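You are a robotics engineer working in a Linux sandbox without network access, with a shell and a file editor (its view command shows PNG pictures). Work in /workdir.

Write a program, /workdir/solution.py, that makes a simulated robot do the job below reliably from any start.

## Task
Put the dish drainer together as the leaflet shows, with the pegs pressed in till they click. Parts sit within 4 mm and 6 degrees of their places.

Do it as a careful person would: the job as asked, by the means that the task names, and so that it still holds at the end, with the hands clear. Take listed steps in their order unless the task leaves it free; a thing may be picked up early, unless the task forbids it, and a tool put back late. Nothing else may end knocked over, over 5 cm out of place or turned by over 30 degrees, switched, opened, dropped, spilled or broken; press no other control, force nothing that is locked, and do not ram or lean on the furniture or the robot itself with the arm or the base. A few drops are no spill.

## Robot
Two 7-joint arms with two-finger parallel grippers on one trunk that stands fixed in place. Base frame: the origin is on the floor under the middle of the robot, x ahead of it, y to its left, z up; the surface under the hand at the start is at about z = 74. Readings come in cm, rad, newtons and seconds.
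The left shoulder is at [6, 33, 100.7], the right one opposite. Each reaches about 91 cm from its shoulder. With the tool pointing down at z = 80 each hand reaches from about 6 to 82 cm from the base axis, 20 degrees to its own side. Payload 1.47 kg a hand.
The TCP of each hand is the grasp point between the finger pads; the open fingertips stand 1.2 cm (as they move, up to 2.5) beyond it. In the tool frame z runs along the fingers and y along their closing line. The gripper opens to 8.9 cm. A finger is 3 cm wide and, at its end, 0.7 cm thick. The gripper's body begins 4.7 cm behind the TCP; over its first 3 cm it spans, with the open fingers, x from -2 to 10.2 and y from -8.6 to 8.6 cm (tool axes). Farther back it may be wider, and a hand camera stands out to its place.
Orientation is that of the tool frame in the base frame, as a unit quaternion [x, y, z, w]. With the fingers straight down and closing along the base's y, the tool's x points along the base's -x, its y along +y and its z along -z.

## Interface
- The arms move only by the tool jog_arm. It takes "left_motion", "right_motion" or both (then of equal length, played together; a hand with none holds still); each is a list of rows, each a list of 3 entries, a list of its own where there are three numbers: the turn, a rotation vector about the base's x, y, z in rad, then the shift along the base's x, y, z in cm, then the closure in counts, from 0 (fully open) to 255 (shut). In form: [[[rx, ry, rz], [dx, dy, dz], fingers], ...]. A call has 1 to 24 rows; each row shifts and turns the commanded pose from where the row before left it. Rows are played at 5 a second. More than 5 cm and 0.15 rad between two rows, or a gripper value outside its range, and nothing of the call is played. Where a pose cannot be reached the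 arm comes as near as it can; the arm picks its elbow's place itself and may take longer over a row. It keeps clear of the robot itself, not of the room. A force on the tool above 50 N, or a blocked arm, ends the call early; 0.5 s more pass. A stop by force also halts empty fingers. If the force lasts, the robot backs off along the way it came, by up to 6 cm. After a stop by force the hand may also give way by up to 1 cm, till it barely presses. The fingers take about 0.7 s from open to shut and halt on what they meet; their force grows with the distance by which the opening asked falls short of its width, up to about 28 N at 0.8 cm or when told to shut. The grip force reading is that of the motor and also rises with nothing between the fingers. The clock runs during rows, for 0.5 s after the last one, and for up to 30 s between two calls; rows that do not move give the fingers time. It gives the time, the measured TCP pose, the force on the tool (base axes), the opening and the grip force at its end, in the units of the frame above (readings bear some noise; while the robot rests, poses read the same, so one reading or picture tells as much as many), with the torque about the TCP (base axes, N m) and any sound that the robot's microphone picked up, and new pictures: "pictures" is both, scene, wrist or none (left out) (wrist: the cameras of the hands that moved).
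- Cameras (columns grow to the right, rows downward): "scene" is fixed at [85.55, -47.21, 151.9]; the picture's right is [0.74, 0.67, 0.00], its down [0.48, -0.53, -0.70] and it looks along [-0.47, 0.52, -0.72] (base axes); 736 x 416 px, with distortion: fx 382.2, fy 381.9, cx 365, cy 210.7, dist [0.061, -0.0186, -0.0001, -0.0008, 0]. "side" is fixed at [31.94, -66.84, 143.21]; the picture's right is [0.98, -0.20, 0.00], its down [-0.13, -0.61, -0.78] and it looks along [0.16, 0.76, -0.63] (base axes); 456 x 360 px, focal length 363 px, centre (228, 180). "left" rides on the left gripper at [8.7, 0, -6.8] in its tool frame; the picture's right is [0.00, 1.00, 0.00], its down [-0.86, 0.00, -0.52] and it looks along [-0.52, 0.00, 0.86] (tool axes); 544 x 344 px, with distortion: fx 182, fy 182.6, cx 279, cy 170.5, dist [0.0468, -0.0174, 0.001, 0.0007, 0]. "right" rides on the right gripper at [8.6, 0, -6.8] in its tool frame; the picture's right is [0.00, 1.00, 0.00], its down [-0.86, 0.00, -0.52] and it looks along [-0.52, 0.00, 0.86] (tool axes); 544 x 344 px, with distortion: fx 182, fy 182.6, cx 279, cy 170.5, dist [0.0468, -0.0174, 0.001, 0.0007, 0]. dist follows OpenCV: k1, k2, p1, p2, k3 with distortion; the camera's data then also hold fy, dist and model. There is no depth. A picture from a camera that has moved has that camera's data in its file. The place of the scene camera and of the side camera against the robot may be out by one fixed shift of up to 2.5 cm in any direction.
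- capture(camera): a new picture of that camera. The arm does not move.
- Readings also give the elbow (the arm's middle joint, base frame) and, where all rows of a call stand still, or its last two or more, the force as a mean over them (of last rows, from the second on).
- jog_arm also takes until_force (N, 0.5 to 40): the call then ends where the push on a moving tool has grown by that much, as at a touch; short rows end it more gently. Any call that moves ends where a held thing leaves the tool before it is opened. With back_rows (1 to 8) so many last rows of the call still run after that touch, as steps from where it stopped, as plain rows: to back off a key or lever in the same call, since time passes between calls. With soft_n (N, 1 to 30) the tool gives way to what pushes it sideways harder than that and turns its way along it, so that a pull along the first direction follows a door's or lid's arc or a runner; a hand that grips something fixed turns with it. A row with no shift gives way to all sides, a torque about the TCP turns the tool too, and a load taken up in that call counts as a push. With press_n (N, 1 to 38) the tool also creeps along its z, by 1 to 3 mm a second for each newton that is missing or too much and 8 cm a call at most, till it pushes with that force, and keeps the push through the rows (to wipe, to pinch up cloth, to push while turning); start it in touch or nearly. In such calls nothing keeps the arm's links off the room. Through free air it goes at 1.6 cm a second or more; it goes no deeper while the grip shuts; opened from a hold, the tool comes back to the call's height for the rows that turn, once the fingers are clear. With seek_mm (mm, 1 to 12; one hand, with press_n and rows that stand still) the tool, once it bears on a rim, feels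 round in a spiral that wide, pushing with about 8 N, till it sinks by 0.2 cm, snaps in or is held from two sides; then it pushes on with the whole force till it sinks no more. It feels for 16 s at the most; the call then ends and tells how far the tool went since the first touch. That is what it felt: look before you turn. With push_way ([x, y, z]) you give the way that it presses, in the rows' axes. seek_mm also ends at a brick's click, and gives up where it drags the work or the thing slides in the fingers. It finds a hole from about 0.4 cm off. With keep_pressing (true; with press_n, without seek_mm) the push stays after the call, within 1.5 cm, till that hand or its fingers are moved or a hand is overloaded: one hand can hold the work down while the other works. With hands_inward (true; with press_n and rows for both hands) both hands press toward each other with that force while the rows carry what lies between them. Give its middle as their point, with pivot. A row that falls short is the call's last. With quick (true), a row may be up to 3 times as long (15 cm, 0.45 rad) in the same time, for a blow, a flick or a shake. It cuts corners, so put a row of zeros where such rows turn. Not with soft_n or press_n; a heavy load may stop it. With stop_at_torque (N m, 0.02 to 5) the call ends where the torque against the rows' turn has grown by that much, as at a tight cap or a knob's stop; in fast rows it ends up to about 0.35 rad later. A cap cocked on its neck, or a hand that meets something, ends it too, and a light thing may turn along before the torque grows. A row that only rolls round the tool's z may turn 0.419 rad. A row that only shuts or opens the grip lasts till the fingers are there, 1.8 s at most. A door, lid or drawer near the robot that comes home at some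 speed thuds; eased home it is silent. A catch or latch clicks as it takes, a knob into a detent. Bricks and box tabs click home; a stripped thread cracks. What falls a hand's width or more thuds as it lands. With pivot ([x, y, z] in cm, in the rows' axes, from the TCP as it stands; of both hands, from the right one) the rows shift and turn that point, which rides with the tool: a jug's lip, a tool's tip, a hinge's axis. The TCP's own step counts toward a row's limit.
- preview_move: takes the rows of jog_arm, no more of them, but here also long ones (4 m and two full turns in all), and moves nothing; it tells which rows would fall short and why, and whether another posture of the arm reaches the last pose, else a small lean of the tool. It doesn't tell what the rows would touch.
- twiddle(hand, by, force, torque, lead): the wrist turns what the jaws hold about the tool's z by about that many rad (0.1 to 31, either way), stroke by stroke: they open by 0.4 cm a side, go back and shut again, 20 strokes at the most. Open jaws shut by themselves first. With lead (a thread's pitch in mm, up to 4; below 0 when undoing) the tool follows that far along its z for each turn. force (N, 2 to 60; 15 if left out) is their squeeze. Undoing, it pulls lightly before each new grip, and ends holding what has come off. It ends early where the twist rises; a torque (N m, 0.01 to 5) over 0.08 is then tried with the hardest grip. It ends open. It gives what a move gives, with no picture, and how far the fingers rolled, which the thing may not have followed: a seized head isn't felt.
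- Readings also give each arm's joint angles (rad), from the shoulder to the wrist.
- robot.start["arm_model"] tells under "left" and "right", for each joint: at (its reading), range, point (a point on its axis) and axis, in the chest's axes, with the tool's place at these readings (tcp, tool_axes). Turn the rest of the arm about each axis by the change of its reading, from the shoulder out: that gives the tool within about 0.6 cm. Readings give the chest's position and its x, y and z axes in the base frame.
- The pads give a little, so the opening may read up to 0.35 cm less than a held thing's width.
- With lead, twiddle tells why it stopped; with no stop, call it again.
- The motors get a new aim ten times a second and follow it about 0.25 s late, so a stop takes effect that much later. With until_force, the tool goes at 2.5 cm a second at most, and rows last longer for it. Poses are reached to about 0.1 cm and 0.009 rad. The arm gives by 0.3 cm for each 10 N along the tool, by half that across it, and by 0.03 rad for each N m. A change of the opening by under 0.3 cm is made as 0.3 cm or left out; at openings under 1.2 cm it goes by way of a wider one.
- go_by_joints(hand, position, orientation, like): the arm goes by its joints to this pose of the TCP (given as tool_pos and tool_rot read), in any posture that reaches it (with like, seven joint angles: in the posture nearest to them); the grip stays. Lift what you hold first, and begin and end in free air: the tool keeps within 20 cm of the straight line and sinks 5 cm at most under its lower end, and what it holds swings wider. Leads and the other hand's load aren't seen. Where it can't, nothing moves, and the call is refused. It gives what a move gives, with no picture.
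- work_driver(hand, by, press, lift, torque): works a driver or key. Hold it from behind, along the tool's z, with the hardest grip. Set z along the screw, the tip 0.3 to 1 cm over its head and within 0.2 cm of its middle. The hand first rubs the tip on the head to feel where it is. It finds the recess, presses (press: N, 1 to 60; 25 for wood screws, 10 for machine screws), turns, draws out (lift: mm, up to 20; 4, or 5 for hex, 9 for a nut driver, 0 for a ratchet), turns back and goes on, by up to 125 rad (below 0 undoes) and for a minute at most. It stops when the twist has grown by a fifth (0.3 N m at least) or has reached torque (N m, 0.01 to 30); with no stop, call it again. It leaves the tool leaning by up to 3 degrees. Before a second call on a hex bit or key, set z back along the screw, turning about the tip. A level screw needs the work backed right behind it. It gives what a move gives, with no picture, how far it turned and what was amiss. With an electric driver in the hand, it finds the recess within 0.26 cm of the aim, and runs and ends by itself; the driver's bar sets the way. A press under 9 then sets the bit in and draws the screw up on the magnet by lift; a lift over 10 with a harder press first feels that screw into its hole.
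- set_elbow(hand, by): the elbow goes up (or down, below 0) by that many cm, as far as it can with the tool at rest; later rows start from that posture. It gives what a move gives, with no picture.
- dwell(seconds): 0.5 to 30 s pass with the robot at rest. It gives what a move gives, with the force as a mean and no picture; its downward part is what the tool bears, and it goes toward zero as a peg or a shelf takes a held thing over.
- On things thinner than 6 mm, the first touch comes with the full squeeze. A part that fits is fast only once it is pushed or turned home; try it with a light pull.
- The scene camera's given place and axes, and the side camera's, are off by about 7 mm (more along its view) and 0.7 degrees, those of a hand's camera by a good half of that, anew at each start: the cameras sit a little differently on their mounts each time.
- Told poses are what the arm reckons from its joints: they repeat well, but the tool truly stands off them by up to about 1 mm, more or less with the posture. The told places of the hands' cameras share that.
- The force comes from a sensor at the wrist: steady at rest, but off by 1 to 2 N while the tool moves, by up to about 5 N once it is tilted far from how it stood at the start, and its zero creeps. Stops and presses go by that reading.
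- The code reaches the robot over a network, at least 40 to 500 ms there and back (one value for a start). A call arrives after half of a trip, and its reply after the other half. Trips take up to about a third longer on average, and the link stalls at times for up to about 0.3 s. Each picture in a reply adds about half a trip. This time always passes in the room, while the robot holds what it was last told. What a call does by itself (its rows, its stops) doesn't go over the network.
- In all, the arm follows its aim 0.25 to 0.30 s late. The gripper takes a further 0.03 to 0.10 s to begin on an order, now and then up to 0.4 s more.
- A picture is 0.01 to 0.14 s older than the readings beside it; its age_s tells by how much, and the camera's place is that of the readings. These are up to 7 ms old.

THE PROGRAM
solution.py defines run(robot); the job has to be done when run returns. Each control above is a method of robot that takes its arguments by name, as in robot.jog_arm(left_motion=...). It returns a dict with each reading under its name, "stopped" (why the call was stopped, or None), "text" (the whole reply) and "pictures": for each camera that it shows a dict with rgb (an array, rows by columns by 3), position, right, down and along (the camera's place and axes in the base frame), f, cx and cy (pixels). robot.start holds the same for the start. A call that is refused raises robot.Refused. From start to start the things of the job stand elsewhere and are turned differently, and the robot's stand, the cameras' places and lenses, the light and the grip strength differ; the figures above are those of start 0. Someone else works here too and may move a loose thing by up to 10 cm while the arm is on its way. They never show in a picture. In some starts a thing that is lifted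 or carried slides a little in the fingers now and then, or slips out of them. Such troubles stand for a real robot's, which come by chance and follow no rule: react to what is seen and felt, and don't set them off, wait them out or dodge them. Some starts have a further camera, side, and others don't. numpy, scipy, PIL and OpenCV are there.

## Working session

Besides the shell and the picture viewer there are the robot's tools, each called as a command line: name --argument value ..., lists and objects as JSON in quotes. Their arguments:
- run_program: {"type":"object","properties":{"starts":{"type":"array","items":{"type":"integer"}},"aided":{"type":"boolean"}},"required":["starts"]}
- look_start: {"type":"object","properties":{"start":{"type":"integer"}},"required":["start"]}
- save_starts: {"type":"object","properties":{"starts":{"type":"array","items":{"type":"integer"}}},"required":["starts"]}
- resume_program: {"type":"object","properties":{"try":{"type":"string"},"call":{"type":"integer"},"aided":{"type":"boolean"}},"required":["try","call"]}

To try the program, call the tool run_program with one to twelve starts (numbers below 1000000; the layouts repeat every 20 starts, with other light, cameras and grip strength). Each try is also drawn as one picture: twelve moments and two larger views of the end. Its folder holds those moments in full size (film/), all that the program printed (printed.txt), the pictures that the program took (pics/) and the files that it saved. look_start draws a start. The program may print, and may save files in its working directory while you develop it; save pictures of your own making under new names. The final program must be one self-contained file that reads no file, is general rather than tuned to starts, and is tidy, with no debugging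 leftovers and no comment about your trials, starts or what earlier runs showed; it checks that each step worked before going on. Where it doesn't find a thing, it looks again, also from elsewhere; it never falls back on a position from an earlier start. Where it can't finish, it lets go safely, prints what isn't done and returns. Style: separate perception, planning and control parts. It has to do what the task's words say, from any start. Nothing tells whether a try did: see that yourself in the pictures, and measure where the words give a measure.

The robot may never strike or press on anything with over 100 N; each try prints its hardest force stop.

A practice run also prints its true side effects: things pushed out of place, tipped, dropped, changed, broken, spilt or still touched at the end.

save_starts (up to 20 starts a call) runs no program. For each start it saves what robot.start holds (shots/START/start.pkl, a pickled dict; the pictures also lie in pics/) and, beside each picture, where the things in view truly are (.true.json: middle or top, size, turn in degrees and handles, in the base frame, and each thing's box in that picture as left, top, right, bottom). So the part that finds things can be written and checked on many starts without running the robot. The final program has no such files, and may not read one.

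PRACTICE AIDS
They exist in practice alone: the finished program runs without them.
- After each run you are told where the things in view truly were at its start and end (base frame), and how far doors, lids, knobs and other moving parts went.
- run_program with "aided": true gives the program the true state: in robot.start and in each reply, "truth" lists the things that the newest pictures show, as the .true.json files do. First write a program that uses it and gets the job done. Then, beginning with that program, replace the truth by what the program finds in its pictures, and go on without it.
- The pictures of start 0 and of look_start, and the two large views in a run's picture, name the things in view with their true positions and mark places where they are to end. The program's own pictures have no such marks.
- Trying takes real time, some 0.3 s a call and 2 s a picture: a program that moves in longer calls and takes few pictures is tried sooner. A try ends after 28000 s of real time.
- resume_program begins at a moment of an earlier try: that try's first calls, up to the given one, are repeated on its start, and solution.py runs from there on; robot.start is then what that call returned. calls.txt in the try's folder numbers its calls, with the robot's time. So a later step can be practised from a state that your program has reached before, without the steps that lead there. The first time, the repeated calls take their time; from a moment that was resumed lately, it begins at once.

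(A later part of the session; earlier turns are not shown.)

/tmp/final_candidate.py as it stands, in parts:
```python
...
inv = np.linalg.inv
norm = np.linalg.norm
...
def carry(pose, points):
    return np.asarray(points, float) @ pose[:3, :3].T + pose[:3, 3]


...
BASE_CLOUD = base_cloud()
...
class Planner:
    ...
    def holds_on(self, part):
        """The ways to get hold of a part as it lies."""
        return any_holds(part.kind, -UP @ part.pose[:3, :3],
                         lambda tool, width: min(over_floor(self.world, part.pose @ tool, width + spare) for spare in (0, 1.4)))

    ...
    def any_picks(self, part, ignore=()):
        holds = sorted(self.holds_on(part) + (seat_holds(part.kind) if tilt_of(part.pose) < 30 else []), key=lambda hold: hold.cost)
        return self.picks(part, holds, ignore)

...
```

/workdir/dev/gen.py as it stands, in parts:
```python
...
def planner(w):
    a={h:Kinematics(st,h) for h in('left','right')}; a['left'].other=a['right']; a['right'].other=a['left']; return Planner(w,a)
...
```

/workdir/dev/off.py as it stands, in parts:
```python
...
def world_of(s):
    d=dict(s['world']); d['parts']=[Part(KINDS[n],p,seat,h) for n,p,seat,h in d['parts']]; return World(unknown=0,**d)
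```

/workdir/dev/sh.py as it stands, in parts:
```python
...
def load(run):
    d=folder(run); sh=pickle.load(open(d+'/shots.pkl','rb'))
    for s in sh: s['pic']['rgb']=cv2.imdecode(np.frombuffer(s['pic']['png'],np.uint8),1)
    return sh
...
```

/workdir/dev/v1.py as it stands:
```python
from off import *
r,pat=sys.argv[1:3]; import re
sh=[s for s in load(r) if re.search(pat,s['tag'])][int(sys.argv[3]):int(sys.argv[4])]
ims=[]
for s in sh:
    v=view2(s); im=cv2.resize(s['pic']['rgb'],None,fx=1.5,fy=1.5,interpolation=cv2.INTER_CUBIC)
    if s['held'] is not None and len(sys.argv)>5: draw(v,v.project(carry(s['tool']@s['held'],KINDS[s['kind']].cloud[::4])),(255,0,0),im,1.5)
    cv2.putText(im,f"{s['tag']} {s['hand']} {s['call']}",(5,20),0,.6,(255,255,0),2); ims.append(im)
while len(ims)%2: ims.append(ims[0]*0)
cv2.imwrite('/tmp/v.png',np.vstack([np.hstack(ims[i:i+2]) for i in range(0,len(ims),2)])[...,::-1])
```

View /tmp/v.png

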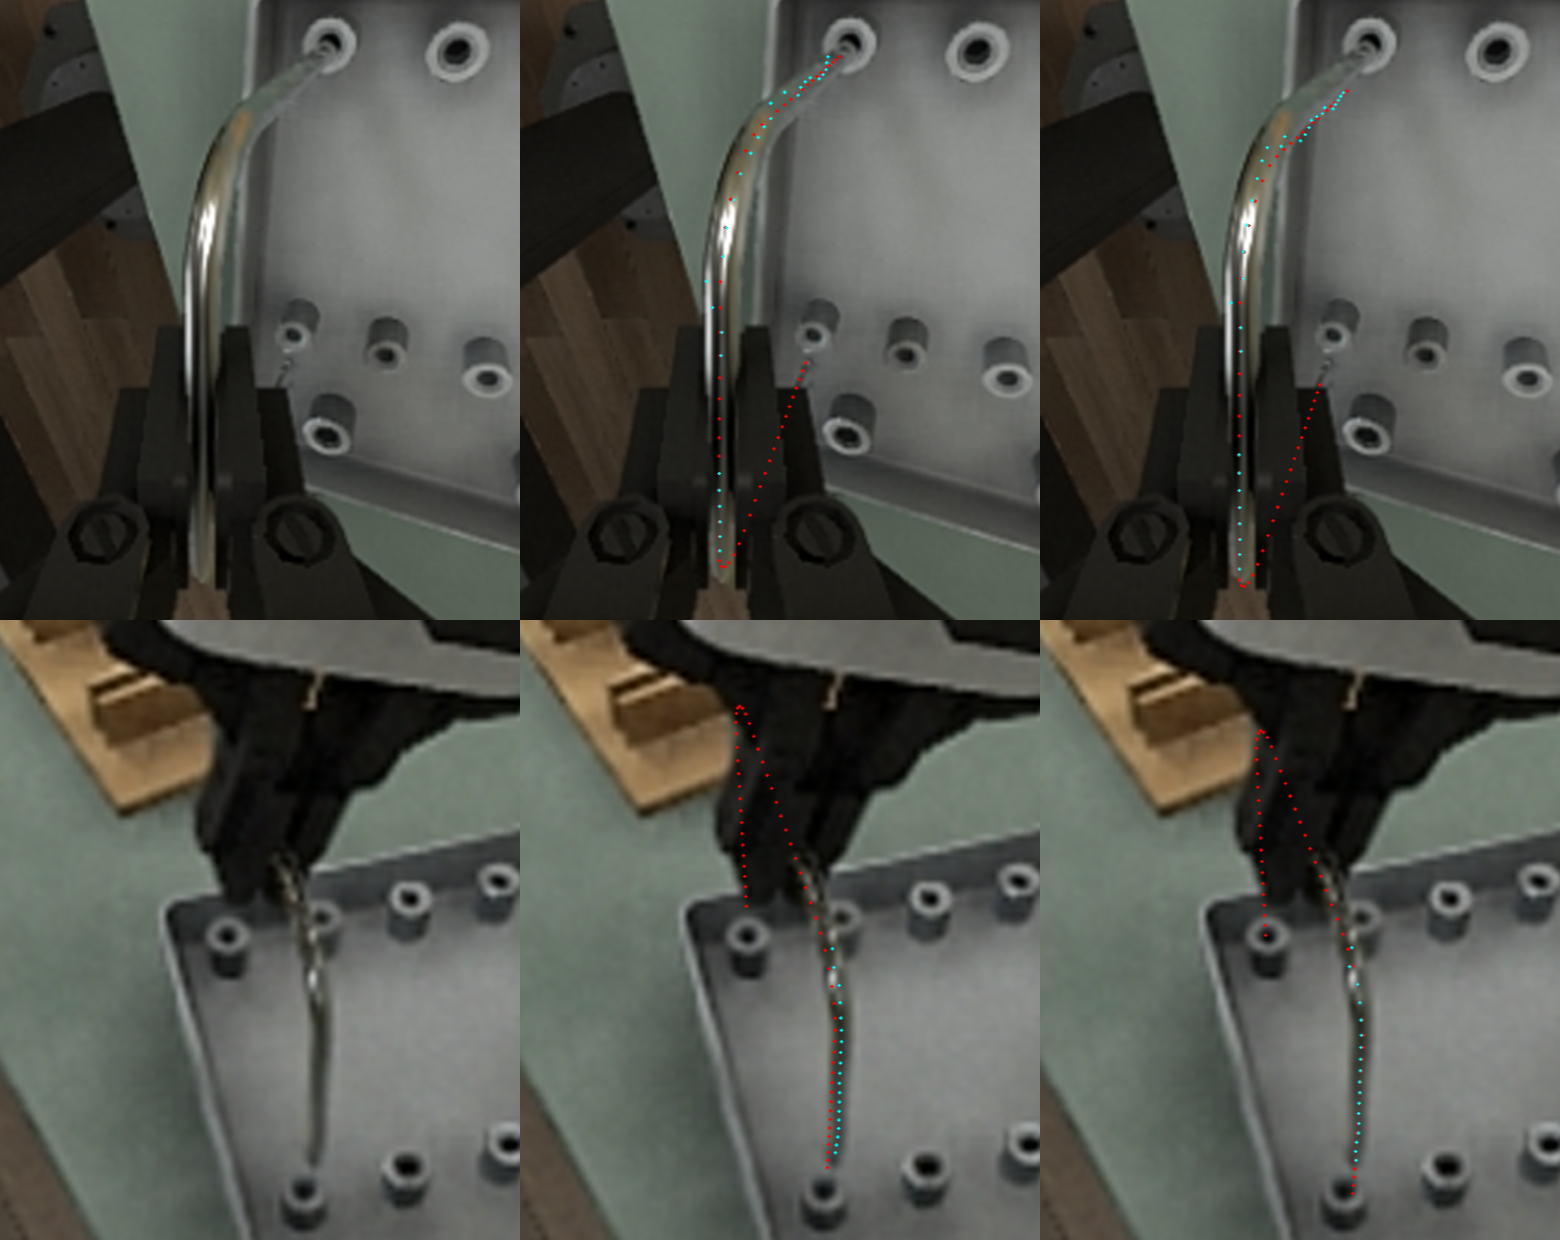

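```bash
cd /workdir/runs; python3 - <<'E'
import glob,re,numpy as np
n=0
for d in sorted(glob.glob('0[23]*_start*')):
    try: L=open(d+'/log.txt').read().split('\n')
    except Exception: continue
    step=''
    for i,l in enumerate(L):
        if l.startswith('== ') and '_ ' in l: step=l.split()[1]
        if l.startswith(' held') and l.count('|')==3:
            n+=1
            F=[re.match(r' (\d+)/(\d+) \[(.*?)\] \[(.*?)\]',p) for p in l.split('|')[1:]]
            F=[(int(m[1]),int(m[2]),np.array(m[3].split(),float),np.array(m[4].split(),float)) for m in F]
            e,u,b=F
            if b[0]/max(b[1],1)>max(.55,u[0]/max(u[1],1)+.13) and b[0]>u[0]+4 and np.linalg.norm(b[2]-e[2])+0.08*np.linalg.norm(b[3]-e[3])>.2:
                nxt=[x for x in L[i+1:i+8] if x.startswith((' in ',' stands','TROUBLE'))][:2]
                print(d[:3]+'.'+d[9:],step,l.split()[1],f"e{e[0]}/{e[1]} u{u[0]}/{u[1]} b{b[0]}/{b[1]}",b[2],b[3],re.findall(r'T d=(\[.*?\])',l),'|',' ; '.join(x[:42] for x in nxt))
print(n)
E
```

```text
022.105 11peg_ near e41/43 u57/71 b68/72 [-0.24  0.01 -0.3 ] [ 0.  -1.8] ['[-0.11 -0.05 -0.01]', '[ 0.14 -0.05  0.29]'] |  in [0 0] [0.04 0.02 0.79] call 529 ;  in push [0.03 0.12 0.21] call 530
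022.125 3tal_ near e22/23 u35/45 b41/45 [-0.07  0.07 -0.39] [-0.6 -0.5] ['[-0.07  0.07  0.01]', '[ 0.01 -0.01  0.4 ]'] |  in [0 0] [-0.03 -0.06 -0.32] call 249 ;  stands tall hoop out 44 54 [-0.03  0.13  
022.23 3tal_ near e31/38 u41/55 b48/54 [-0.1  -0.04  0.22] [-1.3  0.4] ['[-0.   -0.13 -0.08]', '[ 0.1  -0.09 -0.3 ]'] |  in [0 0] [-0.02 -0.1   1.79] call 195 ;  in [0.15 0.  ] [ 0.03 -0.01  1.91] call 2
022.23 4tal_ near e30/38 u43/61 b48/57 [ 0.14  0.1  -0.11] [ 1.8 -1.9] ['[-0.02 -0.13 -0.01]', '[-0.16 -0.23  0.1 ]'] |  in [0 0] [-0.01  0.07  1.91] call 249 ;  in [0.15 0.  ] [ 0.13 -0.03  0.2 ] call 2
022.23 4tal_ near e30/40 u45/65 b56/66 [-0.05 -0.02  0.21] [-1.2  1.6] ['[-0.21 -0.26  0.15]', '[-0.16 -0.24 -0.07]'] |  in [0.15 0.  ] [ 0.13 -0.03  0.2 ] call 2 ;  stands tall hoop out 42 48 [ 0.03 -0.2  -
022.23 5low_ near e21/25 u31/46 b42/47 [ 0.15 -0.02 -0.59] [ 3.2 -1.5] ['[ 0.   -0.08 -0.21]', '[-0.14 -0.04  0.39]'] |  in [0 0] [ 0.07  0.03 -0.33] call 292 ;  stands low hoop out 27 32 [-0.01 -0.    0
022.23 6low_ near e21/26 u35/50 b44/49 [ 0.01 -0.04 -0.23] [ 1.3 -3.3] ['[-0.01 -0.16 -0.22]', '[-0.02 -0.12  0.01]'] |  in [0 0] [ 0.05 -0.13  0.09] call 456 ;  stands low hoop out 35 46 [0.06 0.02 0.05
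022.23 9peg_ near e50/52 u55/77 b69/78 [-0.31  0.02 -0.38] [-0.1 -1.9] ['[-0.17  0.01 -0.13]', '[ 0.15 -0.01  0.25]'] |  in [0 0] [ 0.03 -0.06  0.71] call 574 ;  in push [ 0.04 -0.11  0.25] call 575
022.23 10peg_ near e38/45 u57/74 b69/75 [-0.27 -0.01 -0.29] [-0.  -1.7] ['[-0.17 -0.12 -0.12]', '[ 0.11 -0.1   0.17]'] |  in [0 0] [-0.05 -0.03  0.8 ] call 612 ;  in push [-0.06 -0.08  0.31] call 613
022.23 11peg_ near e30/46 u45/75 b63/81 [-0.26 -0.01 -0.32] [ 0.  -0.8] ['[-0.17 -0.09 -0.06]', '[ 0.1  -0.08  0.26]'] |  in [0 0] [0.03 0.01 0.74] call 645 ;  in push [0.08 0.   0.24] call 646
022.41 5low_ near e16/21 u32/43 b39/44 [ 0.04 -0.01  0.34] [1. 0.] ['[ 0.14 -0.04  0.44]', '[ 0.1  -0.03  0.1 ]'] |  in [0 0] [-0.05 -0.03 -0.07] call 548 ;  stands low hoop out 12 25 [ 0.   -0.   -0
022.41 6low_ near e20/25 u33/47 b44/46 [ 0.04 -0.02  0.37] [-0.6  2.8] ['[0.11 0.04 0.43]', '[0.07 0.06 0.06]'] |  in [0 0] [-0.04 -0.03  0.05] call 587 ;  stands low hoop out 25 33 [-0.09 -0.07 -0
022.41 8div_ near e68/69 u96/119 b146/152 [ 0.19  0.05 -1.37] [ 0.  -0.1] ['[ 0.16 -0.03 -1.43]', '[-0.03 -0.08 -0.06]'] |  in [0 0] [ 0.01 -0.04  6.98] call 805
022.41 11peg_ near e43/54 u56/83 b77/86 [-0.26 -0.01 -0.45] [-0.  -0.6] ['[-0.14  0.18 -0.3 ]', '[0.12 0.19 0.15]'] |  in [0 0] [0.08 0.01 0.81] call 903 ;  in push [0.19 0.04 0.29] call 904
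022.81 4tal_ near e27/28 u28/45 b48/48 [-0.23  0.14 -0.14] [1.3 0.9] ['[-0.25  0.08  0.12]', '[-0.03 -0.05  0.26]'] |  in [0 0] [-0.    0.12 -0.19] call 344 ;  stands tall hoop out 61 72 [ 0.01  0.02 -
022.81 7cup_ near e39/63 u73/117 b100/117 [ 0.09  0.04 -0.54] [-0.1  0.3] ['[ 0.01 -0.03 -0.66]', '[-0.08 -0.07 -0.13]'] |  in [0 0] [ 0.05 -0.02  1.42] call 441 ;  in seek [-0.23  0.1   0.11] call 442
025.109 6low_ near e19/25 u23/36 b33/37 [-0.06  0.22 -0.76] [-1.3 -5.3] ['[-0.08 -0.   -0.05]', '[ 0.06 -0.24  0.7 ]'] |  in [0 0] [0.13 0.05 0.73] call 455 ;  in push [0.17 0.02 0.59] call 456
025.109 6low_ near e20/24 u24/35 b29/34 [-0.09 -0.17  0.6 ] [1.7 4.4] ['[ 0.04 -0.29  0.68]', '[ 0.12 -0.12  0.09]'] |  in [0.15 0.  ] [0.03 0.16 1.52] call 467 ;  in push [-0.01  0.18  1.49] call 468
025.109 6low_ near e16/25 u27/36 b33/36 [ 0.02 -0.04 -0.09] [-1.6 -0.3] ['[ 0.16 -0.16  0.13]', '[ 0.18 -0.14  0.12]'] |  in [0.   0.15] [-0.14  0.15 -0.1 ] call 4 ;  stands low hoop out 46 51 [ 0.04  0.05 -0
025.22 4tal_ near e21/23 u38/48 b43/46 [-0.02  0.01 -0.66] [-2.4 -0.8] ['[-0.01  0.07  0.07]', '[0.02 0.03 0.73]'] |  in [0 0] [ 0.09  0.01 -0.46] call 320 ;  stands tall hoop out 55 60 [ 0.01 -0.04  
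025.41 6low_ near e22/28 u37/50 b50/56 [-0.06 -0.02  0.51] [-1.   0.7] ['[-0.   -0.01  0.58]', '[0.06 0.01 0.08]'] |  in [0 0] [ 0.02 -0.06 -0.07] call 373 ;  stands low hoop out 22 35 [-0.01 -0.02 -0
025.41 10peg_ near e36/47 u51/72 b64/73 [-0.26  0.01 -0.49] [0.  0.8] ['[-0.08  0.21  0.01]', '[0.18 0.2  0.51]'] |  in [0 0] [0.   0.   0.54] call 536 ;  in push [0.07 0.06 0.08] call 537
025.44 4tal_ lift e14/40 u11/37 b38/39 [-0.04 -1.32  0.43] [ 2.  -0.3] ['[ 0.06 -1.14  0.04]', '[ 0.13  0.15 -0.39]'] | TROUBLE 4tal_give the tall hoop slipped ou
025.44 4tal_ lift e20/57 u19/57 b47/57 [ 0.07 -0.94  0.05] [ 2.1 -0.5] ['[ 0.05 -0.99  0.05]', '[-0.04 -0.05  0.01]'] | TROUBLE 4tal_give the tall hoop slipped ou
025.63 8div_ hover e7/47 u32/50 b56/58 [-0.22 -0.28 -0.61] [-0.3 -4.5] ['[-0.11 -0.23 -0.16]', '[0.14 0.05 0.43]'] |  in [0 0] [0.08 0.01 6.88] call 901 ;  in on [0.18 0.02 6.04] call 902
027.20 2tal_ taken e31/38 u62/84 b74/84 [ 0.06  0.14 -0.07] [ 2.  -0.5] ['[-0.05  0.13  0.05]', '[-0.11  0.    0.12]'] |  in [0 0] [ 0.05 -0.04 -0.06] call 462
027.20 4tal_ near e25/30 u42/57 b49/56 [-0.19  0.07  0.14] [1.3 1.2] ['[-0.28 -0.02  0.04]', '[-0.09 -0.1  -0.11]'] |  in [0 0] [-0.02  0.07  1.75] call 545 ;  in push [0.02 0.09 0.12] call 546
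027.20 5low_ taken e17/24 u39/53 b48/53 [0.2  0.05 0.09] [-0.1  0.1] ['[ 0.3  -0.02  0.17]', '[ 0.1  -0.07  0.09]'] | TROUBLE 5low_hover the robot refused a mov
027.20 5low_ near e12/16 u18/34 b31/35 [-0.28 -0.11 -0.18] [-0.1 -1.8] ['[0.01 0.19 0.11]', '[0.3  0.3  0.28]'] |  in [0 0] [ 0.02 -0.09  1.42] call 1115 ;  in push [-0.01 -0.14  1.3 ] call 1116
027.20 5low_ near e14/16 u23/35 b28/34 [ 0.15  0.07 -0.05] [1.2 2.6] ['[0.34 0.21 0.3 ]', '[0.18 0.15 0.36]'] |  in [0.15 0.  ] [ 0.   -0.15  1.14] call 1 ;  in push [-0.03 -0.16 -0.22] call 1128
027.20 6low_ near e17/18 u20/29 b28/28 [-0.29  0.03  0.38] [3.1 5.6] ['[-0.29  0.08 -0.05]', '[ 0.05  0.03 -0.43]'] |  in [0 0] [ 0.02 -0.04  2.35] call 1166 ;  in [0.15 0.  ] [0.05 0.25 2.25] call 1177
027.20 7low_ near e17/19 u20/30 b26/27 [ 0.31 -0.08  0.09] [-2.4 -2.4] ['[0.18 0.   0.03]', '[-0.13  0.09 -0.05]'] |  in [0 0] [0.05 0.07 1.97] call 1888 ;  in [0.15 0.  ] [-0.11 -0.19  1.  ] call 1
027.20 7low_ near e17/20 u21/30 b27/28 [ 0.51 -0.19 -0.91] [0.6 1.2] ['[-0.11  0.14 -0.09]', '[-0.64  0.34  0.81]'] |  in [0.15 0.  ] [-0.11 -0.19  1.  ] call 1 ;  in push [-0.16 -0.2   0.9 ] call 1896
027.20 6low_ taken e18/29 u35/58 b47/53 [ 0.24  0.04 -0.1 ] [-0.   0.9] ['[ 0.18 -0.01  0.13]', '[-0.06 -0.05  0.23]'] | 
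027.21 1tal_ near e14/26 u46/65 b53/63 [ 0.14 -0.1  -0.3 ] [-0.7  1.3] ['[ 0.06 -0.09  0.08]', '[-0.08  0.01  0.37]'] |  in [0 0] [-0.01  0.   -0.16] call 362 ;  stands tall hoop out 55 63 [ 0.06 -0.28 -
027.21 2tal_ taken e21/34 u53/75 b71/79 [-0.09 -0.07 -0.18] [0.4 0. ] ['[-0.12  0.02 -0.03]', '[-0.03  0.09  0.15]'] |  in [0 0] [ 0.03 -0.07  1.43] call 489
027.47 1tal_ lift e12/31 u8/31 b28/31 [-0.01 -0.39  0.12] [1.4 0.1] ['[ 0.   -0.45  0.09]', '[ 0.01 -0.06 -0.03]'] | 
027.47 1tal_ taken e20/38 u43/81 b60/81 [-0.04 -0.23 -0.08] [-2.6 -0.2] ['[-0.05 -0.2   0.31]', '[-0.01  0.01  0.39]'] | 
027.47 2tal_ lift e19/57 u19/57 b44/51 [ 0.31  1.84 -0.11] [-7.4  1.3] ['[ 0.32  2.05 -0.02]', '[-0.05  0.19  0.12]'] | TROUBLE 2tal_give the tall hoop has shifte ; TROUBLE 2tal_Rgive the tall hoop has shift
027.47 2tal_ taken e22/27 u27/38 b36/41 [ 0.19 -0.04 -0.35] [-2.1 -5. ] ['[-0.05  0.05 -0.06]', '[-0.22  0.07  0.31]'] | 
027.47 2tal_ near e29/30 u43/70 b65/68 [-0.28  0.06  0.15] [1.8 2.6] ['[-0.25  0.06  0.35]', '[0.02 0.01 0.2 ]'] |  in [0 0] [-0.    0.06 -0.11] call 580 ;  stands tall hoop out 55 66 [-0.03  0.19 -
027.47 3tal_ near e21/22 u36/54 b52/62 [ 0.36 -0.19 -0.2 ] [-3.1 -2.8] ['[ 0.22 -0.06  0.05]', '[-0.13  0.11  0.26]'] |  in [0 0] [-0.01  0.05  1.78] call 640 ;  in [0.15 0.  ] [-0.01 -0.21  1.71] call 6
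030.10 6low_ near e25/26 u34/42 b40/42 [-0.2   0.1  -0.19] [ 0.5 -0.4] [] |  in [0 0] [-0.04 -0.    1.34] call 424 ;  in push [-0.02 -0.05 -0.18] call 425
030.11 6low_ hover e8/17 u7/17 b19/21 [-0.52  0.15 -0.05] [ 2.4 -3.2] [] |  in [0 0] [-0.01  0.01  1.17] call 447 ;  in push [ 0.02 -0.01 -0.32] call 448
030.11 6low_ near e20/20 u17/35 b32/35 [ 0.46 -0.19  0.5 ] [-1.3 -0.4] [] |  in [0 0] [-0.01  0.01  1.17] call 447 ;  in push [ 0.02 -0.01 -0.32] call 448
030.12 0spo_ near e73/86 u89/109 b111/116 [ 0.03 -0.    0.21] [-0.  -3.5] [] |  in [0 0] [0.04 0.01 2.04] call 228
030.12 3tal_ near e29/37 u42/69 b58/70 [-0.36 -0.33 -0.85] [-0.1 -0.7] [] |  in [0.15 0.  ] [ 0.01 -0.07  0.45] call 4 ;  in push [-0.01 -0.14 -0.18] call 428
030.12 8div_ near e35/35 u69/81 b82/82 [-0.11 -0.01 -0.53] [-0.2 -0.5] [] |  in [0 0] [0.   0.01 6.96] call 631 ;  in on [0.01 0.04 0.21] call 632
030.13 0spo_ near e59/83 u76/103 b96/106 [ 0.08 -0.01 -0.19] [-0.  -2.7] [] |  in [0 0] [-0.01 -0.01  1.87] call 139 ;  in [0.15 0.  ] [0.06 0.18 2.07] call 146
030.13 5low_ near e14/19 u14/20 b22/26 [ 0.03  0.13 -0.63] [-2.7 -3.3] [] |  in [0 0] [ 0.01 -0.04  0.63] call 381 ;  in push [-0.01 -0.02 -0.1 ] call 382
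030.13 10peg_ near e46/47 u61/76 b73/77 [-0.25  0.03 -0.29] [ 0.1 -1. ] [] |  in [0 0] [0.   0.05 0.76] call 580 ;  in push [-0.04  0.16  0.26] call 581
030.13 11peg_ near e42/46 u50/74 b68/73 [-0.27  0.04 -0.25] [ 0.1 -1.1] [] |  in [0 0] [0.   0.03 0.78] call 614 ;  in push [0.01 0.11 0.22] call 615
030.15 0spo_ near e61/80 u85/114 b113/126 [-0.01 -0.03 -0.14] [-0.   2.3] [] |  in [-0.   -0.15] [0.08 0.1  2.04] call 15 ;  in [0.11 0.11] [-0.19  0.09  1.86] call 1
030.15 1tal_ near e20/29 u40/65 b48/63 [-0.08  0.24 -0.51] [ 0.7 -1.4] [] |  in [0 0] [ 0.02 -0.01 -0.29] call 200 ;  stands tall hoop out 40 51 [ 0.01 -0.09 -
030.15 5low_ near e16/16 u18/22 b23/23 [-0.12  0.13 -0.12] [2.2 1.1] [] |  in [0 0] [-0.02  0.    1.56] call 345 ;  in push [-0.08 -0.03 -0.07] call 346
030.15 11peg_ near e42/45 u53/68 b67/72 [-0.19  0.02 -0.22] [ 0.  -0.3] [] |  in [0 0] [0.09 0.01 0.79] call 586 ;  in push [0.06 0.12 0.31] call 587
030.16 8div_ near e47/47 u54/92 b96/101 [0.37 0.02 0.26] [-0.  -0.4] [] |  in [0 0] [ 0.01 -0.07  6.83] call 446 ;  in on [-0.   -0.15  4.13] call 447
030.17 1tal_ near e17/33 u30/71 b48/50 [0.32 1.14 0.35] [16.3  2.3] [] |  in [0 0] [0.06 0.02 0.06] call 680 ;  stands tall hoop out 47 51 [ 0.04 -0.2   
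030.17 2tal_ hover e7/27 u7/27 b12/14 [0.5  1.34 0.1 ] [16.5  0.3] [] |  in [0 0] [ 0.02  0.08 -0.33] call 1670 ;  stands tall hoop out 54 58 [ 0.02  0.05 -
030.17 2tal_ near e21/23 u31/48 b48/53 [-0.38  0.09 -0.18] [ 1.6 -0.4] [] |  in [0 0] [ 0.02  0.08 -0.33] call 1670 ;  stands tall hoop out 54 58 [ 0.02  0.05 -
030.18 8div_ near e50/50 u51/82 b95/95 [ 0.58 -0.01 -1.84] [-0.  -0.1] [] |  in [0 0] [0.05 0.03 6.88] call 537 ;  in on [ 0.05  0.05 -0.12] call 538
030.19 7cup_ near e36/61 u69/119 b90/115 [0.23 0.02 0.2 ] [ 0.  -8.5] [] |  in [0.15 0.  ] [-0.03  0.21  1.51] call 3 ;  in [-0.15  0.  ] [ 0.01 -0.09  0.1 ] call
035.200 0spo_ near e52/78 u72/112 b84/108 [-0.04 -0.03  0.13] [ 0.  -3.5] [] |  in [0.15 0.  ] [-0.2   0.03  1.98] call 1 ;  in [-0.15  0.  ] [ 0.21 -0.05  2.2 ] call
035.200 0spo_ near e55/80 u76/113 b99/117 [ 0.    0.01 -0.16] [0.1 3.6] [] |  in [-0.15  0.  ] [ 0.21 -0.05  2.2 ] call ;  in [0.   0.15] [-0.11 -0.24  2.16] call 1
035.201 1tal_ near e18/25 u27/45 b38/46 [-0.79  0.12 -0.09] [1.  2.6] [] |  in [0 0] [-0.02 -0.05  0.09] call 172 ;  stands tall hoop out 12 35 [ 0.11 -0.07 -
035.30 7cup_ near e44/61 u75/122 b109/123 [0.18 0.04 0.21] [-0.  -6.7] [] |  in [0.28 0.  ] [0.37 0.12 1.62] call 556 ;  in [0.2 0.2] [0.17 0.3  1.6 ] call 561
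035.32 3tal_ near e32/37 u55/72 b68/72 [-0.2   0.14  0.18] [2.2 0.7] [] |  in [0 0] [ 0.   -0.02  0.1 ] call 345 ;  stands tall hoop out 63 67 [-0.   -0.02  
035.34 5low_ lift e9/19 u8/19 b17/23 [ 0.24 -0.17  0.04] [1.5 0.6] [] | 
035.35 1tal_ near e28/38 u51/74 b60/73 [-0.01  0.21 -0.39] [ 0.4 -1.2] [] |  in [0 0] [ 0.08 -0.05 -0.2 ] call 178 ;  stands tall hoop out 42 48 [ 0.04 -0.02  
035.36 6low_ near e18/20 u20/30 b30/35 [-0.26  0.11  0.12] [2.7 1.3] [] |  in [0 0] [-0.04 -0.04  1.92] call 384 ;  in [0.15 0.  ] [ 0.17 -0.05  1.94] call 3
035.37 0spo_ near e53/78 u54/91 b86/94 [-0.09  0.02  0.03] [-0.  -8.2] [] | 
035.37 6low_ near e32/37 u40/60 b48/60 [ 0.19 -0.02 -0.19] [-0.2 -1.9] [] |  in [0 0] [ 0.09  0.07 -0.07] call 482 ;  stands low hoop out 31 40 [0.03 0.03 0.  
035.37 7cup_ near e44/63 u70/115 b89/116 [ 0.06 -0.02 -0.39] [-0.1 -2.7] [] |  in [0 0] [ 0.08 -0.02  1.44] call 569 ;  in seek [ 0.09 -0.22  0.02] call 570
035.38 6low_ near e17/26 u25/35 b32/34 [ 0.05 -0.   -0.41] [-2.3 -0.2] [] |  in [0 0] [-0.06 -0.02 -0.28] call 434 ;  stands low hoop out 33 37 [-0.05 -0.03 -0
652
```

```bash
cd /workdir/dev; OMP_NUM_THREADS=1 python3 v1.py 35.201 '^1tal_Rclose' 0 4; cat why.py | head -40; cat cover.py | head -50
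```

```text
import sys; sys.path.insert(0,'/workdir/dev')
from gen import *
def plot(w,name):
    im=np.full((300,420,3),255,np.uint8); f=lambda p:(int(210-p[1]*3),int(300-p[0]*3))
    for b in (w.hoop_board,w.cup_board): cv2.polylines(im,[np.array([f(p) for p in carry(b,[(15,11.5,0),(-15,11.5,0),(-15,-11.5,0),(15,-11.5,0)])])],True,(200,150,50))
    for p in w.obstacles(): cv2.circle(im,f(p),0,(int(255-min(255,(p[2]-74)*12)),0,0) if p[2]>74 else (0,0,0))
    for p in w.loose(CUP,SPOUT):
        for q in carry(p.pose,p.kind.cloud): cv2.circle(im,f(q),0,(0,160,0))
    for q in carry(w.base@STEPS[0][1],SPOUT.cloud): cv2.circle(im,f(q),0,(0,0,255))
    for s in (33,-33): cv2.circle(im,f((6,s)),4,(0,0,0),-1); cv2.circle(im,f((6,s)),210,(180,180,180))
    cv2.putText(im,name,(2,12),0,0.45,(0,0,0)); return im
if __name__=='__main__':
  ims=[]
  for arg in sys.argv[1:]:
    a,k=arg.split(':'); w=real(int(a[1:])) if a[0]=='r' else layout(int(a[1:]),a[0]=='f'); ims.append(plot(w,a)); A={h:Kinematics(st,h) for h in('left','right')}; P=Planner(w,A)
    for kind,seat in STEPS:
        p=w.loose(kind)[0]
        if kind.name.startswith(k):
            ob,te=w.obstacles([p]),Terrain(w,[p]); ts=alike(kind,w.base@seat); s=f'{a} free targets {len(P.unblocked(kind,ts,[p]))}'
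            for hand,arm in A.items():
                H=seat_holds(kind); s+=f" | {hand} place {sum(any(P.place(arm,te,ob,kind,t,h)<9e9 for t in ts) for h in H)} (reach {sum(any(arm.strain(t@h.tool_in_part)<9e9 for t in ts) for h in H)}) pick {sum(q.arm is arm for q in P.picks(p,H+(spare_holds(kind) if kind in (CUP,SPOUT) else [])))}"
            print(s); break
        p.seat=seat; w.move_base(w.base)
  from mont import montage
  montage(ims,4,'/tmp/a.png')
from gen import *
import collections
ATT={SPOUT:dict(side=turn('x',90),top=turn('x',180),back=turn('y',-90)),CUP:dict(wide=turn('x',90),narrow=turn('y',90),top=turn('x',180)),DIVIDER:dict(flat=turn('x',90)),PEG:dict(flat=turn('x',91.8)),TALL_HOOP:dict(flat=turn('x',90)),LOW_HOOP:dict(flat=turn('x',90))}
def case(seed,kind,att):
    r=np.random.default_rng(seed); w=layout(seed); idx=[i for i,(k,_) in enumerate(STEPS) if k is kind]; n=r.choice(idx)
    for k,seat in STEPS[:n]:
        p=w.loose(k)[0]; p.seat=seat; p.in_holder=False
    w.move_base(w.base); p=w.loose(kind)[0]; home=p.centre; w.parts.remove(p)
    for _ in range(2000):
        t=r.uniform(0,1)**1.5; c=home*(1-t)+w.base[:3,3]*t+r.normal(size=3)*5
        pose=upright(*c[:2],0,r.uniform(0,360))@ATT[kind][att]@shift(*-kind.middle); pts=carry(pose,kind.cloud); fl=w.floor(pts)
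        if fl.max()-fl.min()>.1 or c[0]<30: continue
        pose=raised(pose,(fl-pts[:,2]).max()); pts=carry(pose,kind.cloud); ob=w.obstacles()
        inside=np.all(abs(carry(inv(pose),ob)-kind.middle)<np.array(kind.size)/2,axis=1).any() and kind not in HOOPS
        if distances(pts,ob).min()>.3 and not inside: break
    part=Part(kind,pose); w.parts.append(part); P=planner(w); out=[]; t0=time.time()
    for _ in range(30):
        if not any(q.astray for q in w.parts): return 'ok',out,time.time()-t0
        k,seat=w.open_steps()[0]; m=P.next_move(k,seat)
        if m is None: break
        q,g=m
        if g.target is None:
            q.seat=seat; q.in_holder=False; w.move_base(w.base)
            if q is part: out.append(f"w{g.hold.width}/l{180-tilt_of(pose@g.hold.tool_in_part):.0f}/c{g.cost:.0f}")
        else: out.append('-'+q.kind.name[:3]); q.pose=g.target; q.seat=None; q.in_holder=any(gap(g.target,s)<.1 for s in P.slots(q.kind))
    where='base' if np.all(abs(carry(inv(w.base),part.centre)[:2])<BASE_HALF) else 'board' if w.floor(part.centre[None])[0]>74.1 else 'table'
    return 'FAIL',out+[where,part.centre.round(),'pick' if next(P.any_picks(part),None) else 'nopick'],time.time()-t0
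if __name__=='__main__':
  for kind in ATT:
    for att in ATT[kind]:
        if len(sys.argv)>2 and not any(a in kind.name+att for a in sys.argv[2:]): continue
        res=[(s,*case(s,kind,att)) for s in range(200,200+int(sys.argv[1]))]
        print(kind.name,att,sum(r[1]=='ok' for r in res),'/',len(res),f"{max(r[3] for r in res):.0f}s",' '.join(''.join(r[2]) for r in res if r[1]=='ok'),flush=True)
        for r in res:
            if r[1]!='ok': print('    ',r[0],*r[2],flush=True)
```

View /tmp/v.png

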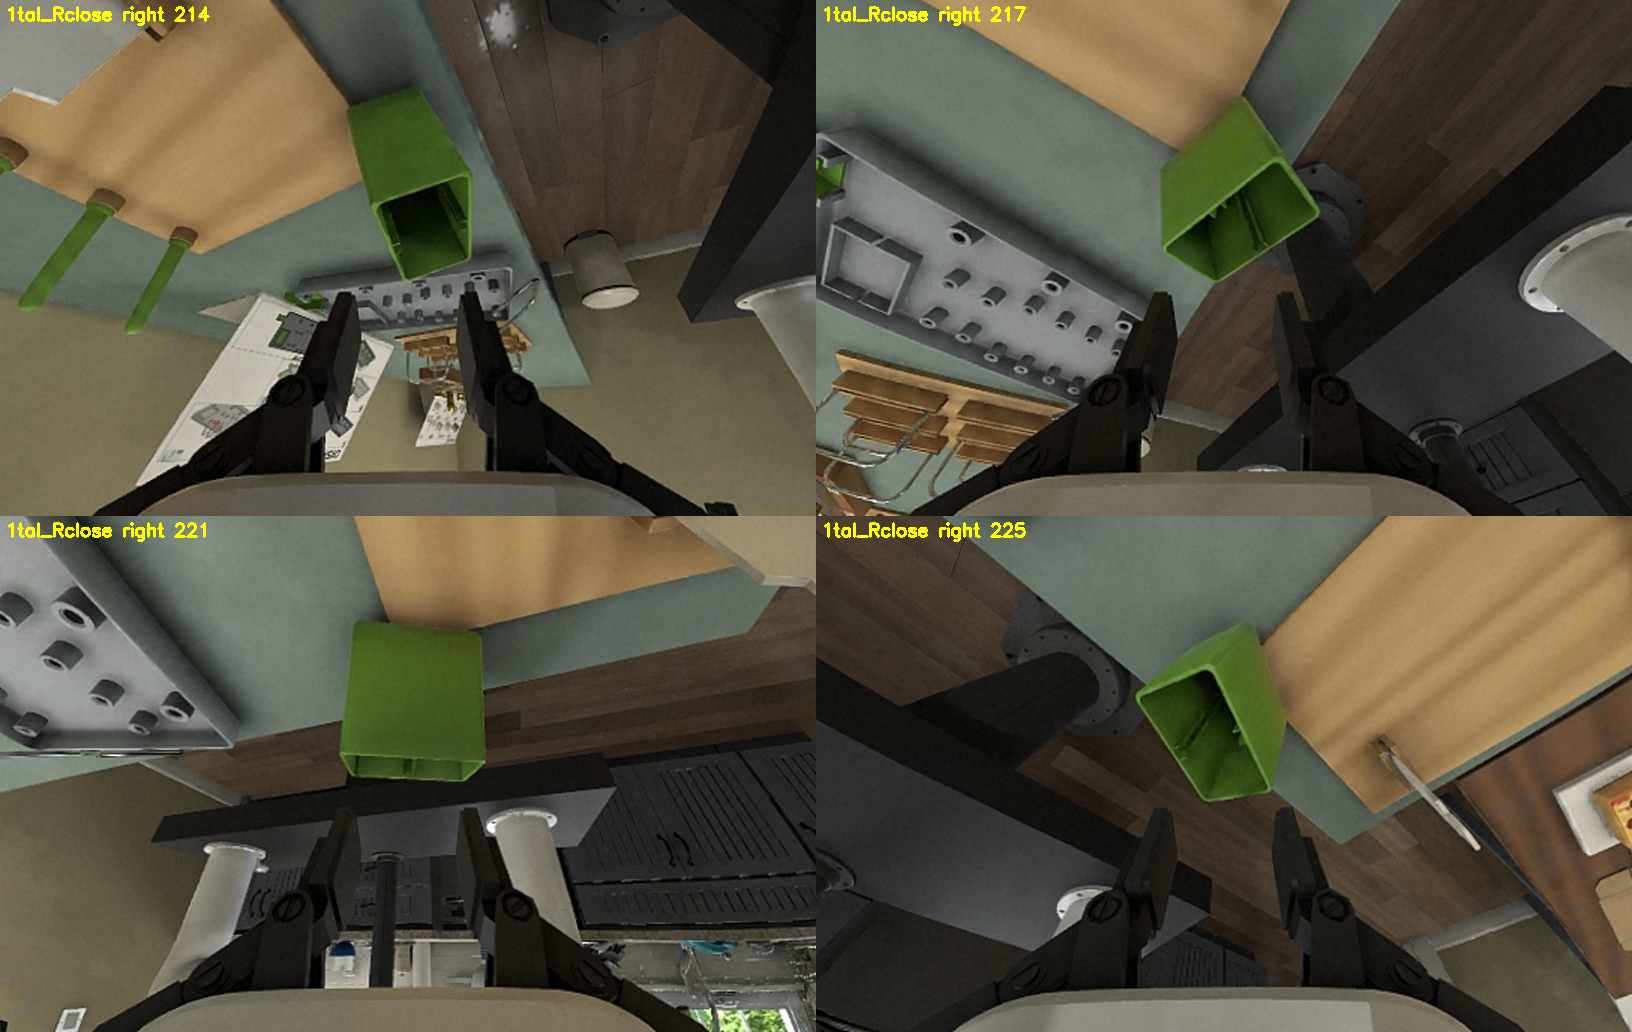

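```bash
cd /workdir/dev; cat > v3.py <<'E'
from gen import *
sh=load('35.201'); ss=[s for s in sh if 330<s['call']<352]; print([(s['call'],s['tag']) for s in ss])
s=[s for s in sh if s['call']>349][0]; w=world_of(s)
p=[p for p in w.parts if p.astray][0]; print(p.kind.name,inv(w.base)@p.pose)
pts=carry(inv(w.base)@p.pose,p.kind.core); im=np.full((520,720,3),255,np.uint8); f=lambda q:(int(360+q[0]*20),int(260-q[1]*20))
for q in BASE_CLOUD: cv2.circle(im,f(q),1,(90,90,90),-1)
for q in pts: cv2.circle(im,f(q),6,(255,0,0),-1)
ims=[cv2.resize(x['pic']['rgb'],(822,520)) for x in ss[-3:]]
cv2.imwrite('/tmp/v.png',np.vstack([np.hstack([cv2.resize(im,(822,520)),ims[0]]),np.hstack(ims[1:])])[...,::-1])
P=planner(w); P.setbacks=3; print('holds',len(P.holds_on(p)),'picks',len(list(P.any_picks(p))))
pickle.dump(s['world'],open('/tmp/w201.pkl','wb'))
E
OMP_NUM_THREADS=1 python3 v3.py; cat gen.py | head -30
```

```text
import glob,json,pickle,time,sys
exec(''.join(open('/workdir/'+f).read() for f in ['src/a_geom.py','src/b_kit.py','src/d_plan.py','dev/truthworld.py']))
np.set_printoptions(precision=1,suppress=True,linewidth=200)
st=pickle.load(open('/workdir/shots/1/start.pkl','rb'))
def rect(p,h): return ((float(p[0,3]),float(p[1,3])),(2.*h[0],2.*h[1]),yaw_of(p))
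def hit(a,b): return cv2.rotatedRectangleIntersection(a,b)[0]!=0
def layout(seed,far=False):
    r=np.random.default_rng(seed); U=r.uniform
    x,y=U(56,62) if far else U(40,62),U(-11,12)
    while True:
        w=World(unknown=0); w.base=upright(x+U(-3,2),y+U(-2,2),74,U(-180,180))
        w.hoop_board=upright(x+U(-2,4),y+U(31,39),74,U(-12,12)); w.cup_board=upright(x+U(-2,3),y-U(31,39),74,U(-7,7))
        w.leaflet=upright(x+U(18,22),y+U(-7,2),74,U(-7,7))
        b=rect(w.base,(16.5,11))
        if not any(hit(b,q) for q in (rect(w.hoop_board,BOARD_HALF),rect(w.cup_board,BOARD_HALF),rect(w.leaflet@shift(10),(10,21)))): break
    for k,s in zip(r.permutation([0,0,0,0,1,1]),HOOP_SLOTS): w.parts.append(Part(HOOPS[k],w.hoop_board@s,in_holder=True))
    w.parts+=[Part(PEG,w.cup_board@s,in_holder=True) for s in PEG_HOLDERS]+[Part(DIVIDER,w.cup_board@DIVIDER_SLOT,in_holder=True)]
    for k in (CUP,SPOUT):
        while True:
            p=w.cup_board@upright(U(-16,17),U(-13,15),0,U(-180,180)); p[2,3]=w.floor(carry(p,k.cloud)).max()
            if room_for(k,p,w.obstacles())>0.6 and not hit(rect(p,np.array(k.size)/2),b) and p[2,3]<75 : break
        w.parts.append(Part(k,p))
    return w
def real(s):
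    w=world_from([t for f in glob.glob(f'/workdir/shots/{s}/pics/*.true.json') for t in json.load(open(f))['things']]); w.unknown=0
    for p in w.parts: p.in_holder=p.kind not in (CUP,SPOUT)
    if w.cup_board is None: w.cup_board=[p for p in w.parts if p.kind is DIVIDER][0].pose@inv(DIVIDER_SLOT@turn('z',180))
    if s==1: w.leaflet=upright(79,0,74,0); w.hoop_board=upright(64.4,34.6,74,0)
    return w
def planner(w):Traceback (most recent call last):
  File "/workdir/dev/v3.py", line 2, in <module>
    sh=load('35.201'); ss=[s for s in sh if 330<s['call']<352]; print([(s['call'],s['tag']) for s in ss])
       ^^^^
NameError: name 'load' is not defined. Did you mean: 'float'?
```

View /tmp/v.png

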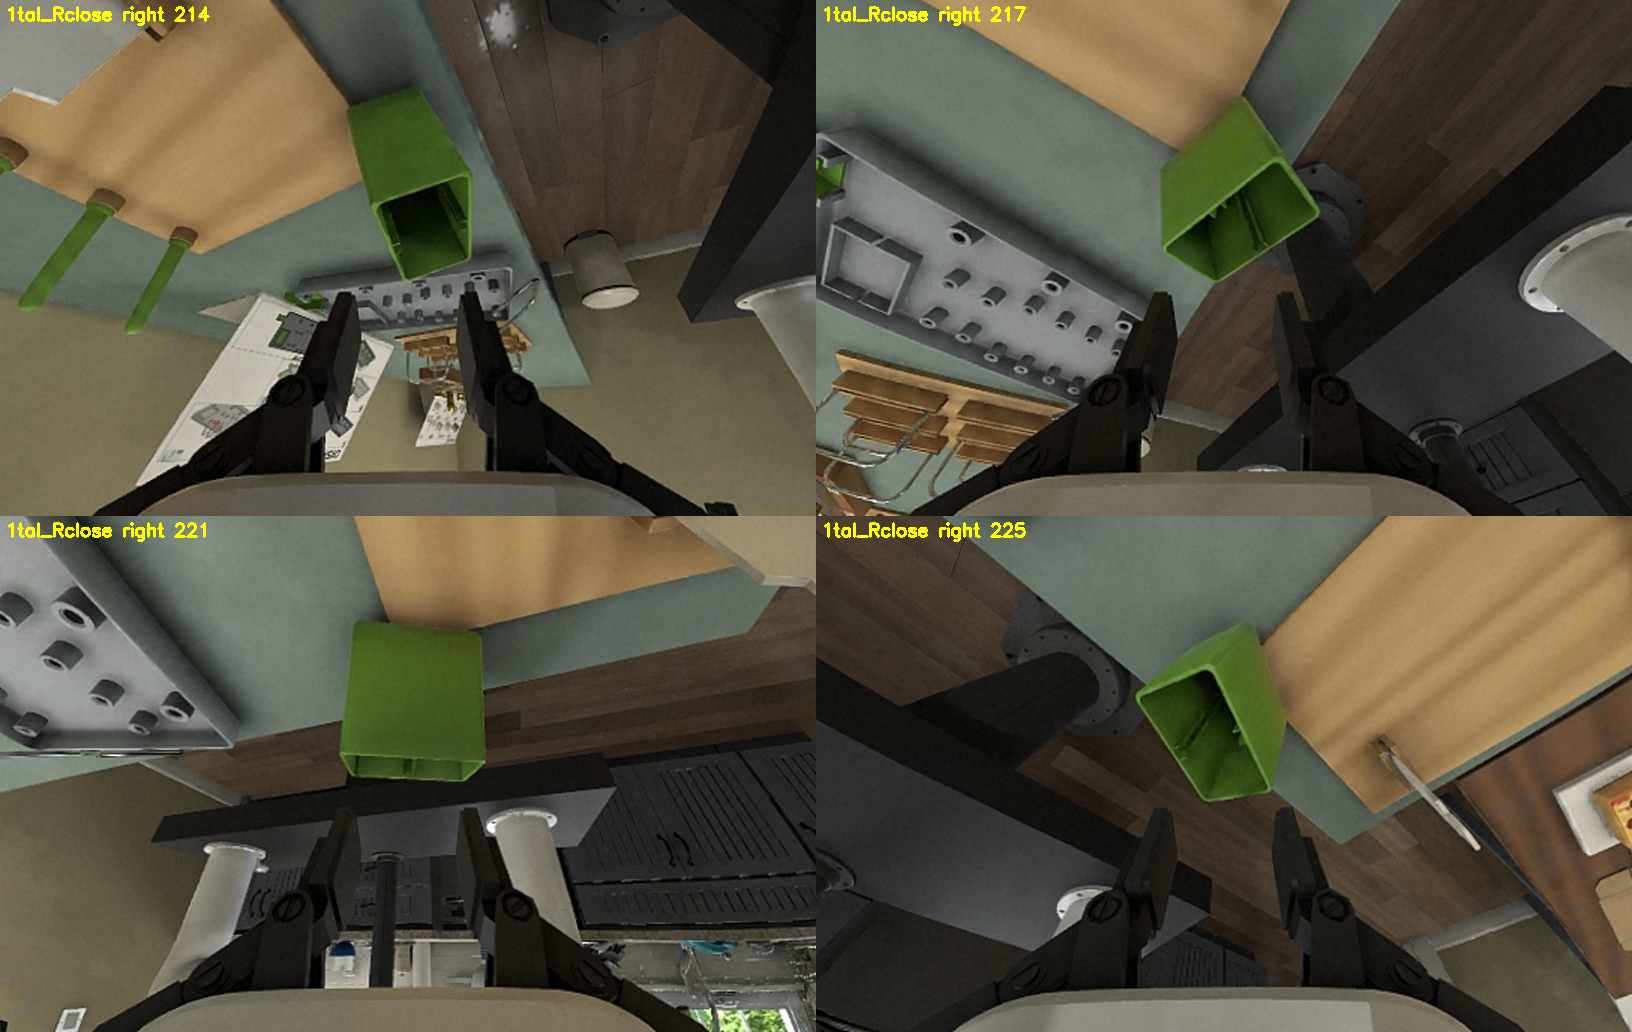

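```bash
cd /workdir/dev; tail -4 gen.py; sed -i '1s/.*/from off import *\nst=pickle.load(open("\/workdir\/shots\/1\/start.pkl","rb"))\nplanner=lambda w: Planner(w,{h:Kinematics(st,h) for h in("left","right")})/' v3.py; OMP_NUM_THREADS=1 python3 v3.py
```

```text
if __name__=='__main__':
    for a in sys.argv[1:]:
        w=real(int(a[1:])) if a[0]=='r' else layout(int(a[1:]),a[0]=='f')
        print(a,w.base[:2,3],round(yaw_of(w.base)),simulate(w),flush=True)
[(333, '1tal_Rsearch'), (335, '1tal_Rclose'), (338, '1tal_Rclose'), (341, '1tal_Rclose'), (343, '1tal_Rclose'), (346, '1tal_Rclose'), (349, '1tal_Rclose')]
tall hoop [[ 0.053 -0.006 -0.999 -5.103]
 [ 0.999 -0.012  0.053  0.484]
 [-0.012 -1.     0.005  1.353]
 [ 0.     0.     0.     1.   ]]
holds 282 picks 0
```

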